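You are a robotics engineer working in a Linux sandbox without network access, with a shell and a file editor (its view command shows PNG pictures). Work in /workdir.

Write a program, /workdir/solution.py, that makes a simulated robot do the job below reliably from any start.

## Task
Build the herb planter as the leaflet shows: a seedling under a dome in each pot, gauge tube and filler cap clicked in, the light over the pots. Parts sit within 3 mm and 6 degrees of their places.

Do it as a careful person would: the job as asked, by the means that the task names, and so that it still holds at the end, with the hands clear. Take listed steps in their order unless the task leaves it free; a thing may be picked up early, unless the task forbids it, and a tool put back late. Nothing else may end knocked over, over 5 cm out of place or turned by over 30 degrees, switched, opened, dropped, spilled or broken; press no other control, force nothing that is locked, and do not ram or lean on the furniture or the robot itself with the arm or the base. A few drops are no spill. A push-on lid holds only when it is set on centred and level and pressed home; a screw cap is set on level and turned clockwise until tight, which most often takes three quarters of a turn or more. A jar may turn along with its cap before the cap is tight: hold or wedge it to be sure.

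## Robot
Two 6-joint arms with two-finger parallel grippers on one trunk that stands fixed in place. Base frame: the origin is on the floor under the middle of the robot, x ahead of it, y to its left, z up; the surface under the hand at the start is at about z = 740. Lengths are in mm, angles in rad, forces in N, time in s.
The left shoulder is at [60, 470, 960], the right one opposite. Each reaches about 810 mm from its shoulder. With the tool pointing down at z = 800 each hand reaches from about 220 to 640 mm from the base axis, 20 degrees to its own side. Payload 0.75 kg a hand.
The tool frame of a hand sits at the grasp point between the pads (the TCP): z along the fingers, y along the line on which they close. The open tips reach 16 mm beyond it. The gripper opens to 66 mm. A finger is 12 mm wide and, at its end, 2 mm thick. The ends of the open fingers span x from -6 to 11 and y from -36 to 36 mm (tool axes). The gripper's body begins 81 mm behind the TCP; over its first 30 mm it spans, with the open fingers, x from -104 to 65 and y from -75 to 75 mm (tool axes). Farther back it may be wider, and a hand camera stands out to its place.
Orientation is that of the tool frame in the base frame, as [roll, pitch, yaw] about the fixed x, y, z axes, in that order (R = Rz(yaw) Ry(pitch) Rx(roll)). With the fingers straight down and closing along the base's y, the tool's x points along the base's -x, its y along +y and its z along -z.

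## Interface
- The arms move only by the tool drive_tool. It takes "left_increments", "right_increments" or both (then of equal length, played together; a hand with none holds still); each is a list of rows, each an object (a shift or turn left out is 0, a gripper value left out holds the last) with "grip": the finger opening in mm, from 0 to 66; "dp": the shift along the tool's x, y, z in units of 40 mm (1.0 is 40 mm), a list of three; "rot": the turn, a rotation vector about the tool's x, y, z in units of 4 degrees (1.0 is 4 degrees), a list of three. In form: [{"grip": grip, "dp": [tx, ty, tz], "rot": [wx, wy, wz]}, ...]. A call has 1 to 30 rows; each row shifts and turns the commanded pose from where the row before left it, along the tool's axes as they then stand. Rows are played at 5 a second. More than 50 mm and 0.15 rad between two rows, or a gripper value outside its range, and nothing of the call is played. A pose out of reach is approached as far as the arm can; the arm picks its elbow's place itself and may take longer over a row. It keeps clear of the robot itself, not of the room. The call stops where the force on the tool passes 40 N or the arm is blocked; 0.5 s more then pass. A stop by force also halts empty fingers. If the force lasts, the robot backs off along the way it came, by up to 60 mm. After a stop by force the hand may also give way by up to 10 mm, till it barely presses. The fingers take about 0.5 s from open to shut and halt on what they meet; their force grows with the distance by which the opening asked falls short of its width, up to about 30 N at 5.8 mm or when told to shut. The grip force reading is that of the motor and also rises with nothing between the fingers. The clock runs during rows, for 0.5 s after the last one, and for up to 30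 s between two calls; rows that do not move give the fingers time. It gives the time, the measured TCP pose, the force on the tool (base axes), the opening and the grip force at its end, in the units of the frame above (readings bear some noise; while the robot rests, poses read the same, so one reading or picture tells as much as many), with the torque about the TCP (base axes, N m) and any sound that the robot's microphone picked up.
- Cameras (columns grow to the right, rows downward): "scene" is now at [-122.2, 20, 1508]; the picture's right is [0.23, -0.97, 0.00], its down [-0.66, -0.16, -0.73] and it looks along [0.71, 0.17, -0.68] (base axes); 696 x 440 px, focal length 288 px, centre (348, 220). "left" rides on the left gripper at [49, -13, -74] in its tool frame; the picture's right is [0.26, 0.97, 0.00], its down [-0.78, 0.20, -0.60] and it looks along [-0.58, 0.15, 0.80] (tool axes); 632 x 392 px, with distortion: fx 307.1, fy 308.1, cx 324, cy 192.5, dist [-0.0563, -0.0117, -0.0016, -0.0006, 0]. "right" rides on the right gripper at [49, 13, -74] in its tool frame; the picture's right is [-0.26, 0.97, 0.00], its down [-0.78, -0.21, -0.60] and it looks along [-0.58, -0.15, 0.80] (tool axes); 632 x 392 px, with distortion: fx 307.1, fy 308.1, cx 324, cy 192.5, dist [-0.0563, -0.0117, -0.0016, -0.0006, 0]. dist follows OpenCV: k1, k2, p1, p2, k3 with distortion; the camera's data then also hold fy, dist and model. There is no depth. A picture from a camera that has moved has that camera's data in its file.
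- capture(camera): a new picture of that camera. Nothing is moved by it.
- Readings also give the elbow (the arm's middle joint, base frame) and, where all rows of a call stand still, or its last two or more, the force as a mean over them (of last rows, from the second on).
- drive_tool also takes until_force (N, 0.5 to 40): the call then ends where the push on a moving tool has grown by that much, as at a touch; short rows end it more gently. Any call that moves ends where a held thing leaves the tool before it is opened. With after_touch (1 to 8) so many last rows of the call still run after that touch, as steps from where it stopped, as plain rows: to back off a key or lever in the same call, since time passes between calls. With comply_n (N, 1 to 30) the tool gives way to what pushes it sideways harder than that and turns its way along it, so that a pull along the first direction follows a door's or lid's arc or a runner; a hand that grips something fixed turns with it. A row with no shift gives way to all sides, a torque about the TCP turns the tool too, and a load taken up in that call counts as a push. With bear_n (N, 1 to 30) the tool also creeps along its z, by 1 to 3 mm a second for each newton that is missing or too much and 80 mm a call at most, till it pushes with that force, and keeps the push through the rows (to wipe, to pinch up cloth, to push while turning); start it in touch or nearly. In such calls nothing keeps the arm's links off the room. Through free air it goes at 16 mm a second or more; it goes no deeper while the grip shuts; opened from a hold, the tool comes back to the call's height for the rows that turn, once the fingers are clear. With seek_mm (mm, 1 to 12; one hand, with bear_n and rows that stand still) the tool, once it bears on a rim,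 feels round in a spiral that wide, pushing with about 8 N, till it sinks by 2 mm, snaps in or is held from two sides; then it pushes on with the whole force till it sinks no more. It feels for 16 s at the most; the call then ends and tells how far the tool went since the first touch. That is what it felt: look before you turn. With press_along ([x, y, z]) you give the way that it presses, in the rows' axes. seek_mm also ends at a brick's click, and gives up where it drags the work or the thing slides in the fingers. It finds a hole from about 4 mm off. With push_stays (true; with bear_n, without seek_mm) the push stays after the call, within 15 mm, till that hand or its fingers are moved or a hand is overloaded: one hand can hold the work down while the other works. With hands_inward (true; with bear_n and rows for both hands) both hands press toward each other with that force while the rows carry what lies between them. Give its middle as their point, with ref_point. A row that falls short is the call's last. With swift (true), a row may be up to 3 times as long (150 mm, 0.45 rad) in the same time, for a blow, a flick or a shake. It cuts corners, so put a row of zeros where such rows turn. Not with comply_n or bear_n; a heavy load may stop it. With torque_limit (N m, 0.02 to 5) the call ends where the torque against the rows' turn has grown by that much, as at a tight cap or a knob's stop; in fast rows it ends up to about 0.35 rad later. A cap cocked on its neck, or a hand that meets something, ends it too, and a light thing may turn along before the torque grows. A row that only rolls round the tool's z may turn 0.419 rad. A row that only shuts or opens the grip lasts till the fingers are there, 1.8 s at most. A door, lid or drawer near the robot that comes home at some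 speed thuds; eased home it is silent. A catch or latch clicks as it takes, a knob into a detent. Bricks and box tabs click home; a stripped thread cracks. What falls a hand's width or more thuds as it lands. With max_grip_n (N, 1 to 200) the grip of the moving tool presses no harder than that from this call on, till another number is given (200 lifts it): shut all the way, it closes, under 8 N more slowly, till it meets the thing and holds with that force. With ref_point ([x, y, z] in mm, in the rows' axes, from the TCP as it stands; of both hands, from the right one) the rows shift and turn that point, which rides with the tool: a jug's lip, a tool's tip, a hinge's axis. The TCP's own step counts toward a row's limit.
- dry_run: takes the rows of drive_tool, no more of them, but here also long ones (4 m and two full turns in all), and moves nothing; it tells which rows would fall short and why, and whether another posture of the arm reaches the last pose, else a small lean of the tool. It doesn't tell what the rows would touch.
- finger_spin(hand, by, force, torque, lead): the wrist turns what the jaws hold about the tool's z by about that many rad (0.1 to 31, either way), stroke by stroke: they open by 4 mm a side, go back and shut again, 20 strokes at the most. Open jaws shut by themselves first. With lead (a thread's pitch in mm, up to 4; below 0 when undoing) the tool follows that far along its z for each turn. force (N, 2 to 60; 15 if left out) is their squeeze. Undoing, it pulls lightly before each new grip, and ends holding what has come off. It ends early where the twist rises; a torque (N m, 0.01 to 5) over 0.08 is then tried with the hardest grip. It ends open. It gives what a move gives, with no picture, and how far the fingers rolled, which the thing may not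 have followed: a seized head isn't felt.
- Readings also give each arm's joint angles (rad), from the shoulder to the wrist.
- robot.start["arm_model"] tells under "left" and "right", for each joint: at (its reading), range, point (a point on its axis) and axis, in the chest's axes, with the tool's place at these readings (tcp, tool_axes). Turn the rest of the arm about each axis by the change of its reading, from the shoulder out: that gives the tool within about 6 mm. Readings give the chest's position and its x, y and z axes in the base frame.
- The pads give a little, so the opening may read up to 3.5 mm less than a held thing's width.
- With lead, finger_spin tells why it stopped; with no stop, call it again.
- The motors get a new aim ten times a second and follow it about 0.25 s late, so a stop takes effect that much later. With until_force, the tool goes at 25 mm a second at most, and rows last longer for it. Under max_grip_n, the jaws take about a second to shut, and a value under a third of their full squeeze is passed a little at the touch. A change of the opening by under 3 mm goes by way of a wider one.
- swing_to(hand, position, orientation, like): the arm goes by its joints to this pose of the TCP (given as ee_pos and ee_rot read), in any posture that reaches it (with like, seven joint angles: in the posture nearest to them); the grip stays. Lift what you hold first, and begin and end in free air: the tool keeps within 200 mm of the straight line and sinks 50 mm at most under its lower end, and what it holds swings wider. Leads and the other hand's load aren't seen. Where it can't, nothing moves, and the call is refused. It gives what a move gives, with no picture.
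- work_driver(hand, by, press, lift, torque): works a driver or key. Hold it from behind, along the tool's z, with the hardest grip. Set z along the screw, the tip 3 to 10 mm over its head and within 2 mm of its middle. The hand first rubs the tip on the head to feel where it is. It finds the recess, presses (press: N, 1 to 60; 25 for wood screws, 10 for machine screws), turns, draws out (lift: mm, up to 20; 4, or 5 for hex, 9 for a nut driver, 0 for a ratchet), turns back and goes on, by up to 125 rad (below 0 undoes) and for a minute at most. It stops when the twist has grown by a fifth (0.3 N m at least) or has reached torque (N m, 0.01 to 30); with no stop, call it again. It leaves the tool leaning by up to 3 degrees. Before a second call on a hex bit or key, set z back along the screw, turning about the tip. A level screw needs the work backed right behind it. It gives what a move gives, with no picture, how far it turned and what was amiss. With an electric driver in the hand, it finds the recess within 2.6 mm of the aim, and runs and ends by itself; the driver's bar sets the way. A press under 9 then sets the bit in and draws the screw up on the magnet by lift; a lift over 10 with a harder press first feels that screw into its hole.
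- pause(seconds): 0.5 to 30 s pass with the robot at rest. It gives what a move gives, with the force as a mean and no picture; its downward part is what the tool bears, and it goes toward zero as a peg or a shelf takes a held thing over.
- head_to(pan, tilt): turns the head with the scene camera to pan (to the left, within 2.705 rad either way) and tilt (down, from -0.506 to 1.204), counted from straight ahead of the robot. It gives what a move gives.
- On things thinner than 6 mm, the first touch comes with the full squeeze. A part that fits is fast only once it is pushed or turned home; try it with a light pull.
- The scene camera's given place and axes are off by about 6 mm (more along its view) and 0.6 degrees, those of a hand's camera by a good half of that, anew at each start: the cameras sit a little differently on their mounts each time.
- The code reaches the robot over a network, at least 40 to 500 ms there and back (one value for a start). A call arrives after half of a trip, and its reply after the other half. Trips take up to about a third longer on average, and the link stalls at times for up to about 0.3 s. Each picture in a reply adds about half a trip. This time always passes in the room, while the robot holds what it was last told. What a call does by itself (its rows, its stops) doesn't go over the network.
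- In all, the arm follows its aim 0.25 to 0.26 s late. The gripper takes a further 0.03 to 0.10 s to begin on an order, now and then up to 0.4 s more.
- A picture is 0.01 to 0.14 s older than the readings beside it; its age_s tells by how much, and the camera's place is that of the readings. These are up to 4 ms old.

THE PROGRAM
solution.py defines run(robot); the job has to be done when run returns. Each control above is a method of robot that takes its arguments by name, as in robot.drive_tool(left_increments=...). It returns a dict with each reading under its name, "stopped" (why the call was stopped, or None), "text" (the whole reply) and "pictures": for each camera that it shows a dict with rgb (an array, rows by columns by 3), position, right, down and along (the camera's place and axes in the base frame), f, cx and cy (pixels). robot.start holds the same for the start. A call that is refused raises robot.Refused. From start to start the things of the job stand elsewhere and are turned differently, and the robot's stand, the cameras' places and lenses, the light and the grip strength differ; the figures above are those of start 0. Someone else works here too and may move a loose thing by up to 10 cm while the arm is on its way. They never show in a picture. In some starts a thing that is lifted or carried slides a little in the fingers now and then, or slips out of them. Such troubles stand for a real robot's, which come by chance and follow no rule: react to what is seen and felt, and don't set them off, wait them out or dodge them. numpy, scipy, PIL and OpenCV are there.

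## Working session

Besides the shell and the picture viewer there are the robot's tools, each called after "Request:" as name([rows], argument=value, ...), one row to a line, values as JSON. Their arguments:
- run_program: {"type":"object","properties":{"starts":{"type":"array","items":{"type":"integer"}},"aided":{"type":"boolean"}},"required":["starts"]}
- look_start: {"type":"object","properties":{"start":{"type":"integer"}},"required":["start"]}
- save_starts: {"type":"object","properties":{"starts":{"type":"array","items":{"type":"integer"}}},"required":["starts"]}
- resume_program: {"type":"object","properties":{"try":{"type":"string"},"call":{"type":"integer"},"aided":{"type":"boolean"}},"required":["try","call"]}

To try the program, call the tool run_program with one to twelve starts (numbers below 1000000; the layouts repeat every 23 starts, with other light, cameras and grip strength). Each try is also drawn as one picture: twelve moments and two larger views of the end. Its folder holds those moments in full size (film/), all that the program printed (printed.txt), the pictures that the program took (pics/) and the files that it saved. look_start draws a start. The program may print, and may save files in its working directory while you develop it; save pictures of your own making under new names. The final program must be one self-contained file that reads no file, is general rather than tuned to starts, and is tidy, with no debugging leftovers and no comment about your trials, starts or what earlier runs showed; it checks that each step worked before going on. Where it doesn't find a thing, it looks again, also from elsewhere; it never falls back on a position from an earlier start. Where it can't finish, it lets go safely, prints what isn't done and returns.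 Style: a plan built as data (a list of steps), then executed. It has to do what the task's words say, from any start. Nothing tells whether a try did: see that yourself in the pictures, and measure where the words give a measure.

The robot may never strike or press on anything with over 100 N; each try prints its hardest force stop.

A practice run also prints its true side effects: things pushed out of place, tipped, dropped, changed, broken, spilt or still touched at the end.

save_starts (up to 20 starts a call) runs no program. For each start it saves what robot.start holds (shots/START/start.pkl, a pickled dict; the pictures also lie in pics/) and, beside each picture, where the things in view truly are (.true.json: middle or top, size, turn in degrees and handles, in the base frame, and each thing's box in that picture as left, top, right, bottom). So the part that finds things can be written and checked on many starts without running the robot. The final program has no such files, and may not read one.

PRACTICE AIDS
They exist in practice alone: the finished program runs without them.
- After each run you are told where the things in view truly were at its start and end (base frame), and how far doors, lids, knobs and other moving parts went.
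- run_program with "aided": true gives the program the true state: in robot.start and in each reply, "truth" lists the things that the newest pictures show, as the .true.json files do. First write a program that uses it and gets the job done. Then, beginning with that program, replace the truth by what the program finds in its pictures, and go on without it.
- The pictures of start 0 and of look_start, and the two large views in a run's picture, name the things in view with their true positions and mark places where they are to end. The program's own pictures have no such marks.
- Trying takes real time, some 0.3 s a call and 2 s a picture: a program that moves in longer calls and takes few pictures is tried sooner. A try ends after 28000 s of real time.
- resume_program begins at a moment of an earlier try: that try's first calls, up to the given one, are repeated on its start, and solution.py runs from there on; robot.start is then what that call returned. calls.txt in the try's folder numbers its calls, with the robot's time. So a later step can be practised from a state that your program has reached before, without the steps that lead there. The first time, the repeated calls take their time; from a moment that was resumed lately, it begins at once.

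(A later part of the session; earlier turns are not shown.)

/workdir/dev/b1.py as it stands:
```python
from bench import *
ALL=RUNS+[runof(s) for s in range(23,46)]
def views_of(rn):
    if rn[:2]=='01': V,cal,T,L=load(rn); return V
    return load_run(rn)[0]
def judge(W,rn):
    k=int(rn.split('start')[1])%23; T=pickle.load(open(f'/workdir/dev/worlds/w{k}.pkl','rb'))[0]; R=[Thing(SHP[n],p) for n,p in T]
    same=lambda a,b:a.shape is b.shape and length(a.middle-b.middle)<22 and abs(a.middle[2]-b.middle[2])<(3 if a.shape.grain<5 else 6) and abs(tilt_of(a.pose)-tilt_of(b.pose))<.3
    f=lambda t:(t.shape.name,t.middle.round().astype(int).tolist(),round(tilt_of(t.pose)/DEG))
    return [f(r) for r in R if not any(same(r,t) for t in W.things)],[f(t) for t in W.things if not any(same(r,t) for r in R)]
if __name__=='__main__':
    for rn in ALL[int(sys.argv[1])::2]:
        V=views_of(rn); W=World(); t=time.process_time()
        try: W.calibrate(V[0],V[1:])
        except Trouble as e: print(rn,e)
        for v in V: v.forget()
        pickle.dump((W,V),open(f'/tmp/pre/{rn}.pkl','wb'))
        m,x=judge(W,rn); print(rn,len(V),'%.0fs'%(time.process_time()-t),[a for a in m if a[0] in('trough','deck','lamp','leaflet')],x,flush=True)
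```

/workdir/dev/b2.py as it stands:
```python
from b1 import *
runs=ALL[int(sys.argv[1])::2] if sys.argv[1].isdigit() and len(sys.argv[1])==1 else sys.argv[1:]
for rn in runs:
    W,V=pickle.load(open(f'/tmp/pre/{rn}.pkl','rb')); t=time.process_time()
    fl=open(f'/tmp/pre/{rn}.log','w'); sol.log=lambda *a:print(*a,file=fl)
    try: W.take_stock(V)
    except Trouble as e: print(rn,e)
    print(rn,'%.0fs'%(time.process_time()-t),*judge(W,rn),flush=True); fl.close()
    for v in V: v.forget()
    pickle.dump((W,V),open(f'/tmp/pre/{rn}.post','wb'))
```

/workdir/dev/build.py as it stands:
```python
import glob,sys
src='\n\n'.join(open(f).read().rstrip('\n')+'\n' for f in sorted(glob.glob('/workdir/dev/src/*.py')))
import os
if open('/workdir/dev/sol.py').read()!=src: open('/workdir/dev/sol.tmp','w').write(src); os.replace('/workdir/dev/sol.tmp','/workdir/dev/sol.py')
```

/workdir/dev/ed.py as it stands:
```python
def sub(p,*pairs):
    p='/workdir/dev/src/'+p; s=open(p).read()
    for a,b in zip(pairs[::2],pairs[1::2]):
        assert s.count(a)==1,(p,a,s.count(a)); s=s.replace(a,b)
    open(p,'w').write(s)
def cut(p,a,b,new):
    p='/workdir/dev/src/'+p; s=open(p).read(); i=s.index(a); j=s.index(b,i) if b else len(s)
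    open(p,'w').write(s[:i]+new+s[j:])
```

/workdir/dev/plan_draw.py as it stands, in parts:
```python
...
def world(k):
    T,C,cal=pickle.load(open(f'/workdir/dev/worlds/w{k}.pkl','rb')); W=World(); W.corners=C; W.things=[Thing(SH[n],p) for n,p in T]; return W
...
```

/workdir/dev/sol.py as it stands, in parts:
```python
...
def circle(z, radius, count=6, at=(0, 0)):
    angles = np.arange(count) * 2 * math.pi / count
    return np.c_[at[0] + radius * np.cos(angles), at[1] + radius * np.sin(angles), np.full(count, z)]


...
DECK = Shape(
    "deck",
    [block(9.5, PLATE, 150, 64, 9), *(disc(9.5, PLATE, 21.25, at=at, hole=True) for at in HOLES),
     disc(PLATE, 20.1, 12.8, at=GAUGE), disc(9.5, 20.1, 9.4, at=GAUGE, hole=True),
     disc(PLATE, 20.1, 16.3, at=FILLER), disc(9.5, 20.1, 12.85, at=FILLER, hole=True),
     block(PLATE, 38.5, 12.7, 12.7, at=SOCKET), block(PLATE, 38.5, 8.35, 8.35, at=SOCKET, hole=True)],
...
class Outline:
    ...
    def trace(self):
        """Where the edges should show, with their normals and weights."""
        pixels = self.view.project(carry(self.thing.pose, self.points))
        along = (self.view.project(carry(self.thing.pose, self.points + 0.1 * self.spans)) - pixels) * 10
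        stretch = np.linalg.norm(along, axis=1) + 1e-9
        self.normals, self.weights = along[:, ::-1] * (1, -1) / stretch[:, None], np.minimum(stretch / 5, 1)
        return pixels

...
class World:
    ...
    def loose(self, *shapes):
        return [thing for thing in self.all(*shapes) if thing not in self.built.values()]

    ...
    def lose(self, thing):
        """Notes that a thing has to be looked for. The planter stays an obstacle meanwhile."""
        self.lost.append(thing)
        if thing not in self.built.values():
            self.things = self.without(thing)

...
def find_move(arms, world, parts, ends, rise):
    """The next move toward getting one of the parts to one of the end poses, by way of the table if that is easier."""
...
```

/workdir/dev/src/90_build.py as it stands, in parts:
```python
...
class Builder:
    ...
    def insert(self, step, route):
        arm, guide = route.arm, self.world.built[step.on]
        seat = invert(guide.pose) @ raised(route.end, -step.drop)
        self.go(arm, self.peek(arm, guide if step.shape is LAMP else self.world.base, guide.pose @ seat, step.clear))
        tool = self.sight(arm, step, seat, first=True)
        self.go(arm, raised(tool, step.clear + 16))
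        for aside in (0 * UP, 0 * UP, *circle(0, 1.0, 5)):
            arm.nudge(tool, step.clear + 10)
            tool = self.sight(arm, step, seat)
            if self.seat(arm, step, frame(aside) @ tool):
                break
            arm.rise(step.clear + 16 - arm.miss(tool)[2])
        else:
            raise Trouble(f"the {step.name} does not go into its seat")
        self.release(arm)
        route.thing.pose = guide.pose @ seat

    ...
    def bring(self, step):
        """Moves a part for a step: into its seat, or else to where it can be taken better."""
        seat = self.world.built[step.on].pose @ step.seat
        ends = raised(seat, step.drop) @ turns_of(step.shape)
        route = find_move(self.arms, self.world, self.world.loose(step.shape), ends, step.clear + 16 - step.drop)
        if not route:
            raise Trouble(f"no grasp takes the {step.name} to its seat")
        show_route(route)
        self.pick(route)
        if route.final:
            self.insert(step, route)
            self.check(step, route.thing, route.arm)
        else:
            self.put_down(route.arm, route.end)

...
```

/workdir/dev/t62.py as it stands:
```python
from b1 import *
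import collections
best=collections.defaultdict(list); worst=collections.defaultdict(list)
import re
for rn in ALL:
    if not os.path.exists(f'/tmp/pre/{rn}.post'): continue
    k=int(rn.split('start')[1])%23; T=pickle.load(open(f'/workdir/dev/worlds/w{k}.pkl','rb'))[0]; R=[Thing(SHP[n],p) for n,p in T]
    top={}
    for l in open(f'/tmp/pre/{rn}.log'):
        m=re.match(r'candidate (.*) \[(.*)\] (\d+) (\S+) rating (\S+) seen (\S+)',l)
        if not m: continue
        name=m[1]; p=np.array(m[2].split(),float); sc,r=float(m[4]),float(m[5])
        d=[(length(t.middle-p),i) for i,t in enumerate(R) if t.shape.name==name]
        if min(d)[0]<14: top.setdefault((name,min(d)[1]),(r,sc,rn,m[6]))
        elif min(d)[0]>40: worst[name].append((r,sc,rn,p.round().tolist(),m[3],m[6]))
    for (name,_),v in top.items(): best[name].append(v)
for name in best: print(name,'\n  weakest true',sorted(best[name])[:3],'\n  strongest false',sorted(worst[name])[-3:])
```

```bash
cd /workdir/dev; cat > slides.py <<'E'
import glob,re,sys,numpy as np
np.set_printoptions(suppress=True,precision=1)
for d in sorted(sum((glob.glob(f'/workdir/runs/{a}*') for a in sys.argv[1:]),[])):
    last=None; out=[]; n=0
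    for l in open(d+'/trace.txt'):
        if l[0].isdigit(): n=l.split()[0]
        if ' route ' in l: last=None
        if 'left the tool' in l or 'thud' in l or 'slipped' in l: out.append(f'{n}:{l.strip()[-60:]}')
        m=re.match(r'\s+load (.*) step \[(.*?)\] \[(.*?)\].*rating (\S+)',l)
        if m:
            s=np.array((m[2]+' '+m[3]).split(),float); df=s-(0 if last is None else last)
            if (np.abs(df)>(np.array([3,5,3,2.5,2,2.5]) if last is None else np.array([2,3,2,1.5,1.5,1.5]))).any() or float(m[4])<.7: out.append(f'{n}:{m[1]} {"first" if last is None else "chg"} {df} r{m[4]}')
            last=s
    print(d.split('/')[-1],*out,sep='\n     ')
E
python slides.py 032 033
```

```text
032_start1
     293:pot first [-0.3  0.2  0.  -0.1  0.  -0.1] r0.66
     296:pot chg [-0.1  0.   0.   0.1  0.  -0.1] r0.66
     344:seedling chg [ 0.6  0.  -0.2 -0.3  0.1  0.6] r0.64
     403:seedling chg [ 0.3 -1.8 -0.1  0.6  0.1 -1.9] r0.82
     427:seedling first [-0.1 -3.3  0.   0.5  0.  -3.1] r0.95
     430:seedling chg [-0.2  4.9  0.2 -2.8  0.   1. ] r0.93
     464:seedling first [-0.7  1.   0.4  0.1  0.1 -3. ] r0.97
     505:dome chg [-0.5 -2.   0.1 -1.3  0.2  1.6] r0.87
032_start10
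     256:pot first [-0.1  0.1 -0.  -0.2 -0.1 -0.7] r0.61
     259:pot chg [-0.1  0.   0.   0.   0.   0. ] r0.65
     279:pot first [-0.2  0.2 -0.   0.1 -0.1  0.4] r0.62
     282:pot chg [0.1 0.  0.  0.  0.  0. ] r0.62
     326:seedling first [-0.7  1.1  0.1  0.2 -0.  -1.1] r0.69
     329:seedling chg [ 0.   0.2  0.   0.1 -0.1  0. ] r0.66
     354:seedling chg [-0.1  0.   0.   0.   0.1 -0.1] r0.66
     594:post chg [-1.  -3.7 -0.5  2.  -0.5 -1.3] r0.99
032_start11
     431:seedling first [ 0.1 -1.   0.   1.4 -0.2 -2.6] r0.86
     460:seedling chg [-0.2 -1.2  0.   1.   0.3 -4. ] r0.88
     473:seedling chg [ 0.3  0.6 -0.  -0.5 -0.3  2.4] r0.87
     496:seedling chg [-0.6  1.2  0.  -1.4  0.   1.4] r0.55
     523:seedling chg [-0.2 -0.5  0.   0.1  0.  -2. ] r0.80
     566:seedling first [ 0.3 -1.3 -0.1  2.2 -0.1 -3.8] r0.93
032_start12
     261:pot first [ 0.1  0.3 -0.  -0.2 -0.3 -1. ] r0.69
     264:pot chg [0. 0. 0. 0. 0. 0.] r0.69
     284:pot first [ 0.1  0.2 -0.1 -0.5 -0.3 -0.2] r0.55
     287:pot chg [0. 0. 0. 0. 0. 0.] r0.59
     384:seedling first [ 0.3  0.4 -0.   0.5 -0.1 -1.9] r0.68
     387:seedling chg [-0.1  0.1  0.   0.1  0.  -0.1] r0.63
     430:seedling first [ 0.6 -1.4 -0.2  0.9  0.  -3.2] r0.82
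     433:seedling chg [-0.6 -0.1  0.2  0.1  0.1  2.2] r0.77
     624:post chg [-0.4 -2.7  0.8  2.1 -0.2 -1.9] r1.05
032_start13
     260:gauge tube chg [ 0.2 -1.9 -0.2  1.6  0.2 -1.1] r1.09
     342:pot first [-0.  -0.2  0.  -0.4  0.  -0.4] r0.66
     345:pot chg [0.1 0.1 0.  0.  0.  0. ] r0.64
     372:pot first [-0.   0.   0.   0.1  0.   0.1] r0.61
     375:pot chg [0. 0. 0. 0. 0. 0.] r0.65
     397:pot first [-0.1  0.1  0.   0.1  0.1 -0.5] r0.60
     400:pot chg [0.1 0.  0.  0.  0.  0. ] r0.65
     660:dome chg [ 0.2  0.2  0.1 -0.6 -0.5  2. ] r0.79
     706:dome chg [-0.4 -1.1  0.  -0.5 -0.4  1.9] r0.79
032_start3
     272:pot chg [ 0.1 -0.9  0.   0.2  0.  -0.7] r0.59
     315:pot first [-0.1  0.1  0.  -0.4  0.   1.4] r0.55
     318:pot chg [0.  0.1 0.  0.  0.  0. ] r0.57
     338:pot first [ 0.   0.  -0.  -0.1 -0.   0.3] r0.56
     341:pot chg [ 0.   0.1  0.  -0.1  0.   0.1] r0.59
     390:seedling first [-0.1 -1.2 -0.2  2.   0.2 -4.2] r0.75
     393:seedling chg [ 0.4  1.2  0.2 -1.6 -0.4  3.9] r0.59
     417:seedling first [ 0.2 -0.6 -0.   1.1 -0.1  0.2] r0.64
     420:seedling chg [-0.1  0.   0.   0.   0.1  0. ] r0.66
     442:seedling first [ 0.1 -0.2 -0.   1.2 -0.1 -0.4] r0.66
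     445:seedling chg [-0.1 -0.1  0.   0.1  0.  -0.1] r0.69
     466:seedling first [ 0.1 -1.  -0.   1.5 -0.  -0.4] r0.62
     469:seedling chg [-0.2  0.4  0.  -0.2 -0.1 -0.1] r0.68
     593:dome chg [-0.1  2.2  0.   1.8  0.1 -2.6] r0.79
     622:post chg [ 0.1  2.9  0.  -2.2  0.2  1.5] r1.02
     632:post chg [ 0.2 -4.6  0.4  1.5  0.  -1.6] r1.04
032_start4
     362:seedling chg [ 0.5 -0.1  0.1  1.8  0.5 -2.7] r0.80
     385:seedling first [-0.4 -0.9  0.   1.8  0.1 -4.3] r0.84
     388:seedling chg [-0.3  2.6  0.1 -1.  -0.1  2.8] r0.69
     420:seedling first [-0.3 -0.4  0.   2.   0.2 -3.5] r0.96
     465:seedling first [-0.6  1.7  0.3 -1.1 -0.1 -3.2] r0.85
     627:post chg [ 0.   3.6 -1.2 -1.3 -0.1  1. ] r1.00
     636:post chg [ 0.5 -2.2 -0.4  2.2  0.  -1.7] r1.07
032_start5
     236:pot first [ 0.   0.2 -0.   0.1 -0.  -0.5] r0.65
     239:pot chg [-0.   0.   0.   0.  -0.1  0. ] r0.64
     287:pot first [-0.6 -0.8 -0.  -0.4  0.4 -0.9] r0.69
     338:pot chg [ 0.4  0.  -0.   0.   0.  -0.1] r0.68
     383:seedling first [-0.1 -0.3  0.1  1.6  0.1 -3.2] r0.74
     386:seedling chg [ 0.   0.4 -0.1 -0.5  0.1  1.2] r0.65
     408:seedling first [-0.  -0.1 -0.   0.9 -0.2 -1.7] r0.69
     411:seedling chg [ 0.1 -0.8  0.   0.5  0.1  0.9] r0.61
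     435:seedling chg [-0.6  2.1 -0.1 -1.1  0.  -3. ] r0.77
     495:dome chg [ 2.9  0.7 -0.3  0.1 -0.3 -0.2] r0.81
     502:dome chg [-2.8 -0.9  0.3 -0.5  0.2  0.9] r0.84
     650:post chg [ 0.   1.  -0.2 -1.2  0.1 -2.4] r0.96
032_start6
     85:pot chg [ 0.3  0.1  0.   0.   0.  -0.2] r0.59
     122:deck first [ 0.1 -1.3  0.3  0.5 -0.3 -0.1] r0.51
     125:deck chg [-0.9  3.2 -0.7 -0.4  0.3  6.2] r0.79
     342:pot first [ 0.3  0.6 -0.  -0.6 -0.1  2.1] r0.60
     345:pot chg [-0.1  0.   0.   0.   0.   0.1] r0.61
     365:pot first [-0.2  0.3 -0.   0.5 -0.2  0.2] r0.60
     368:pot chg [0.1 0.1 0.  0.  0.  0. ] r0.57
     537:dome first [-0.   3.7  0.  -0.8 -0.   0.2] r0.69
     540:dome chg [ 1.3 -3.2 -0.2  0.9 -0.1 -0.3] r0.75
032_start7
     255:pot first [-0.6  0.2  0.   0.3  0.1 -0.5] r0.64
     258:pot chg [0. 0. 0. 0. 0. 0.] r0.68
     305:seedling chg [ 0.3 -0.7  0.1  1.2  0.3 -5.2] r0.81
     312:seedling chg [-0.1 -0.9 -0.1  0.4 -0.2  3.4] r0.81
     331:seedling first [ 0.2 -1.8 -0.   2.4 -0.  -1.1] r0.68
     364:seedling first [-0.1 -1.1  0.   1.3  0.1  0. ] r0.66
     367:seedling chg [-0.5  2.9  0.1 -1.9 -0.1 -6.9] r0.77
     390:seedling first [-0.2 -0.6  0.   1.7  0.2 -3.9] r0.80
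     416:seedling first [ 0.3 -1.  -0.   1.5 -0.1 -0.8] r0.68
     440:seedling first [-0.1 -0.2 -0.   0.4 -0.2  0.9] r0.64
     443:seedling chg [ 0.  -0.3  0.   0.4  0.1 -0.3] r0.61
     558:dome chg [-1.3  3.1  0.3 -0.8  0.1 -1.1] r0.76
     567:dome chg [ 1.4 -4.5 -0.3  1.   0.1  0.7] r0.69
     595:post first [-0.4 -2.3  0.   2.7 -0.   1.1] r0.87
032_start8
     179:filler cap first [-0.4 -6.9  0.3 -0.  -0.2  0.3] r0.74
     396:seedling first [ 0.1 -1.8 -0.   2.  -0.1 -3.2] r0.92
     399:seedling chg [-0.2  3.7  0.1 -2.8  0.1  1.1] r0.74
     422:seedling first [ 0.2 -1.4 -0.2  1.9  0.2 -3.9] r0.80
     425:seedling chg [-0.4  2.   0.3 -0.6 -0.2  2. ] r0.65
     523:dome chg [-2.5 -4.3  0.7  0.   0.3  0.3] r0.89
     609:dome first [ 0.8  0.   0.2 -0.3 -0.3 -4.3] r0.79
     612:dome chg [-0.5  1.7 -0.4 -0.7  0.5  3.9] r0.86
032_start9
033_start46
     439:seedling chg [-0.4  1.1  0.   0.4  0.1 -0.6] r0.69
     487:seedling first [ 0.6 -0.6 -0.   1.1 -0.1 -0.3] r0.67
     662:dome chg [-0.1  0.4 -0.  -0.7 -0.3  2.5] r0.82
     694:dome chg [ 0.2 -0.6  0.1  0.6  0.4 -2.2] r0.81
033_start48
     54:pot first [-0.1 -0.4  0.  -0.3  0.4 -1.2] r0.62
     280:pot chg [ 1.5  1.2 -0.1  0.3 -0.1 -1.2] r0.67
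     301:pot first [-0.1 -0.   0.  -1.2  0.5  0.1] r0.65
     304:pot chg [-0.4  0.3  0.1 -0.1 -0.1 -1.1] r0.66
     358:seedling chg [-0.1  0.5  0.  -0.2  0.1  0.2] r0.67
     386:seedling chg [ 0.2  0.   0.  -0.2  0.   0.2] r0.65
     420:seedling first [-0.4 -1.   0.1  1.6  0.2 -3.7] r0.79
     425:seedling chg [ 0.1 -0.6 -0.1  0.1  0.   2.7] r0.82
     453:seedling first [-0.4 -0.8  0.1  1.8  0.1 -3. ] r0.82
     456:seedling chg [ 0.6  0.7  0.1 -1.6  0.   2.4] r0.75
     577:dome chg [-0.6 -4.   0.  -0.3  0.1 -0.7] r0.87
     614:dome chg [ 0.5  0.6 -0.1  0.4  0.  -2.2] r0.79
033_start55
     74:pot first [-0.3  0.   0.   0.4  0.2 -0.6] r0.61
     135:deck first [-0.2  0.1  0.1 -0.5  0.1  3.7] r0.92
     187:filler cap first [-0.4  1.4  0.1  0.3  0.1  2.7] r0.77
     331:pot first [-0.5  0.4  0.  -0.1  0.2 -0.7] r0.53
     334:pot chg [ 0.  -0.1  0.   0.1  0.   0. ] r0.63
     390:seedling chg [ 0.   0.7 -0.1  0.3  0.3 -0.6] r0.69
     416:seedling chg [-0.4  1.   0.1  0.3  0.1 -0.5] r0.68
     471:seedling chg [-0.1  0.2  0.   0.2  0.1 -0.2] r0.69
     497:dome chg [ 1.6  0.2 -0.4 -1.1 -0.1  1.3] r0.69
     553:dome chg [ 0.  -0.7  0.   0.9  0.2 -3.2] r0.85
     583:dome chg [ 0.3 -4.1 -0.  -0.4 -0.2  0.2] r0.73
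033_start60
     171:filler cap first [ 0.7  7.5 -0.1 -3.4 -0.2  1.8] r0.82
     174:filler cap chg [-0.5  4.4  0.1 -0.7  0.  -0.8] r0.86
     342:seedling first [-0.  -0.3  0.   1.1  0.  -0.6] r0.64
     345:seedling chg [ 0.   0.6 -0.   0.1  0.1 -0.2] r0.64
     371:seedling chg [-0.3  1.6  0.2 -0.8  0.1 -3.5] r0.74
     425:seedling first [ 0.3  0.3 -0.   0.5 -0.2  0.9] r0.69
     428:seedling chg [-0.1  0.1  0.   0.1  0.  -0.1] r0.68
     451:dome first [-0.3  0.7  0.   0.1  0.3 -0.2] r0.69
     498:dome chg [ -0.7 -12.9   0.    2.1  -0.1  -0.8] r0.70
     509:dome chg [-0.3  9.2 -0.2 -1.4 -0.5  3.7] r0.73
033_start61
     98:seedling first [-0.2 -0.6  0.   0.9  0.2 -2.8] r0.98
     299:gauge tube first [-0.6  6.8  0.1 -0.6  0.1 -1.9] r1.14
     312:gauge tube chg [  2.4 -10.7   0.    0.1   0.    1. ] r0.92
     320:gauge tube chg [-3.3 -2.5 -0.1 -3.4  0.  -2.3] r0.96
     406:gauge tube chg [ 1.2 15.1 -0.2 -1.2  0.2 -9.6] r1.07
033_start62
     355:seedling first [-0.2 -3.5 -0.4  4.   0.4 -3.4] r0.79
     358:seedling chg [ 0.3  4.9  0.5 -5.  -0.3  1.8] r0.78
     384:seedling chg [ 0.5 -0.4  0.3  0.   0.4 -2.2] r0.85
     412:seedling first [-0.3 -2.5  0.   1.9  0.1 -3.1] r0.93
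     485:dome chg [-2.4 -0.5  0.6  0.   0.2  0.1] r0.82
033_start63
     55:pot first [ 0.1  0.2  0.   0.1  0.1 -1.2] r0.68
     111:deck chg [-0.3  0.4  0.1  0.9  0.   5.8] r0.92
     229:pot first [-0.4  0.1  0.   0.1  0.1 -1.1] r0.54
     232:pot chg [ 0.   0.   0.   0.   0.  -0.1] r0.57
     257:pot first [ 0.7 -1.4  0.   0.6  0.1  3.2] r0.84
     260:pot chg [-0.1 -0.1 -0.   0.4 -0.2 -1.8] r0.71
     345:seedling chg [ 0.1 -2.2  0.1  1.5  0.6 -3.4] r0.76
     374:seedling chg [-0.4 -0.9  0.1  1.7  0.4 -4.5] r0.64
     424:seedling first [-0.  -0.6  0.   1.   0.  -0.7] r0.69
     616:lamp first [-0.9  0.5  0.5  0.1 -0.2  3.1] r0.80
033_start64
     115:deck first [-0.8  0.5 -0.   0.1  0.4  4.6] r0.90
     312:pot first [-0.1  0.2  0.   0.   0.2 -0.2] r0.60
     315:pot chg [ 0.  -0.1  0.   0.1  0.   0. ] r0.60
     341:seedling chg [-0.2  0.7  0.   0.3  0.1 -0.4] r0.62
     366:seedling first [-0.5 -1.   0.1  3.1  0.4  0.2] r0.95
     447:dome first [-0.3 -0.4  0.1  0.1  0.1 -0.2] r0.66
033_start65
     85:filler cap first [-0.2  0.9 -0.  -1.  -0.1  3.7] r0.92
     311:filler cap chg [-0.7  3.   0.3 -1.8 -0.1  0.3] r0.76
     354:filler cap chg [-0.4  3.4  0.1 -1.3  0.  -0.2] r0.77
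     456:filler cap chg [-0.1  3.4  0.1 -1.5 -0.1  0. ] r0.78
     510:filler cap chg [-0.3  3.2  0.2 -1.6 -0.2  0.3] r0.74
     589:filler cap chg [-0.1  3.5  0.  -1.5 -0.1 -0.1] r0.75
033_start66
     142:deck chg [0.4 0.  0.  0.2 0.1 2.3] r0.95
     237:filler cap first [ 0.2 -0.  -0.   0.2 -0.3  2.8] r0.99
033_start67
     226:pot first [ 0.1  0.2 -0.   0.3 -0.  -0.3] r0.57
     229:pot chg [-0.1  0.   0.   0.   0.   0. ] r0.56
     415:seedling first [-0.4 -1.   0.   0.7  0.1  0.4] r0.67
     554:dome chg [-0.6 -0.3  0.   0.6  0.1 -2.3] r0.79
033_start68
     255:pot first [ 0.1  0.3 -0.   0.4 -0.1  0.9] r0.55
     258:pot chg [ 0.1  0.   0.   0.   0.  -0.1] r0.54
     283:pot first [ 0.1  0.3 -0.  -0.2 -0.1 -0.9] r0.56
     286:pot chg [0. 0. 0. 0. 0. 0.] r0.57
     338:seedling chg [ 0.1  0.6  0.  -0.7  0.  -1.8] r0.91
     367:seedling chg [-0.1  0.3 -0.  -0.3 -0.2  0.3] r0.63
     391:seedling first [ 0.5 -0.9  0.   2.6  0.  -0.4] r0.83
     419:seedling first [ 0.2 -3.5 -0.2  3.6  0.1 -3.5] r0.77
     422:seedling chg [-0.3  2.9  0.3 -1.6 -0.2  1.1] r0.78
```

```bash
cd /workdir/dev; python - <<'E'
from ed import *
sub('90_build.py','*circle(0, 1.0, 5)):','*circle(0, 2.5 if step.shape is DECK else 1.0, 5)):',
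'''        route = find_move(self.arms, self.world, self.world.loose(step.shape), ends, step.clear + 16 - step.drop)
        if not route:
''','''        parts = self.world.loose(step.shape)
        route = find_move(self.arms, self.world, parts, ends, step.clear + 16 - step.drop)
        if not route:
            for part in parts:
                self.world.lose(part)
''')
E
python build.py; sleep 540;  cat /tmp/b1_?.txt | wc -l; cat /tmp/b1_?.txt | sort | grep -v '\[\] \[\]'; cat /tmp/b2_?.txt | wc -l; cat /tmp/b2_?.txt | grep -v '\[\] \[\]'
```

```text
53
14
```

```bash
cd /workdir/dev; sleep 575; cat /tmp/b2_?.txt | wc -l; cat /tmp/b2_?.txt | grep -v '\[\] \[\]'
```

```text
53
```

```bash
cd /workdir/dev; while pgrep -f b2.py >/dev/null; do sleep 5; done; cat /tmp/b2_?.txt | wc -l; cat /tmp/b2_?.txt | grep -v '\[\] \[\]'; python t62.py | cut -c1-250; cat ../solution.py
```

```text
53
tray 
  weakest true [(0.94, 2.6, '012_start39', '1769'), (0.96, 2.66, '032_start13', '1765'), (0.97, 2.63, '012_start36', '1718')] 
  strongest false [(0.89, 1.96, '032_start8', [496.0, 401.0, 746.0], '0', '1602'), (0.91, 2.11, '011_start23', [438.0, -341.0, 746.0], '0', '2562'), (0.95, 2.36, '032_start11', [473.0, 421.0, 746.0], '0', '1528')]
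pot 
  weakest true [(0.79, 2.38, '033_start60', '731'), (0.85, 2.4, '033_start61', '568'), (0.87, 2.46, '011_start29', '814')] 
  strongest false [(0.63, 1.54, '012_start39', [288.0, -288.0, 771.0], '0', '534'), (0.63, 1.58, '032_start9', [332.0, -306.0, 771.0], '0', '552'), (0.65, 1.61, '011_start24', [662.0, -8.0, 766.0], '0', '777')]
seedling 
  weakest true [(0.58, 1.95, '012_start39', '178'), (0.64, 2.07, '033_start62', '181'), (0.73, 2.28, '012_start39', '154')] 
  strongest false [(0.46, 1.22, '012_start39', [386.0, 275.0, 778.0], '179', '163'), (0.47, 1.1, '033_start62', [456.0, 27.0, 780.0], '0', '218'), (0.47, 1.55, '033_start62', [357.0, 306.0, 776.0], '180', '88')]
filler cap 
  weakest true [(0.71, 2.5, '033_start60', '171'), (0.74, 2.48, '012_start37', '165'), (0.92, 2.42, '011_start23', '151')] 
  strongest false []
float 
  weakest true [(0.93, 2.48, '012_start45', '158'), (0.94, 2.42, '033_start63', '170'), (0.94, 2.49, '012_start38', '179')] 
  strongest false [(0.55, 1.59, '011_start30', [764.0, 194.0, 784.0], '0', '11'), (0.58, 1.59, '033_start64', [831.0, -133.0, 784.0], '0', '25'), (0.67, 1.56, '011_start26', [790.0, 156.0, 784.0], '0', '12')]
post 
  weakest true [(0.91, 2.4, '012_start39', '279'), (0.92, 2.43, '033_start62', '335'), (0.93, 2.53, '033_start55', '343')] 
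  strongest false [(0.71, 1.86, '032_start12', [962.0, 532.0, 805.0], '0', '96'), (0.73, 1.84, '032_start5', [965.0, 528.0, 805.0], '0', '92'), (0.74, 1.81, '011_start28', [963.0, 532.0, 805.0], '0', '93')]
dome 
  weakest true [(0.74, 2.17, '011_start34', '468'), (0.84, 2.34, '011_start29', '428'), (0.84, 2.36, '031_start6', '415')] 
  strongest false [(0.55, 1.76, '011_start27', [347.0, -389.0, 766.0], '0', '322'), (0.56, 1.72, '032_start10', [337.0, -234.0, 766.0], '0', '266'), (0.58, 1.78, '032_start9', [342.0, -343.0, 765.0], '0', '255')]
gauge tube 
  weakest true [(0.92, 2.36, '032_start3', '362'), (0.94, 2.4, '031_start3', '362'), (0.97, 2.27, '033_start65', '345')] 
  strongest false [(0.66, 1.84, '011_start32', [325.0, -261.0, 774.0], '0', '264'), (0.72, 0.88, '012_start39', [740.0, 371.0, 770.0], '0', '26'), (0.75, 1.8, '012_start43', [764.0, -55.0, 770.0], '0', '38')]
import sys; sys.path.insert(0,'/workdir/dev')
from harness import *
def run(robot):
    whole(robot)
```

```bash
cd /workdir/dev; pgrep -af "b[12].py"; python build.py; python -c "import harness; print('ok')"; cp -r src src_old6; free -m | head -2; cat ../solution.py
```

```text
ok
               total        used        free      shared  buff/cache   available
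Mem:            3984         412        3384          13         441        3572
import sys; sys.path.insert(0,'/workdir/dev')
from harness import *
def run(robot):
    whole(robot)
```

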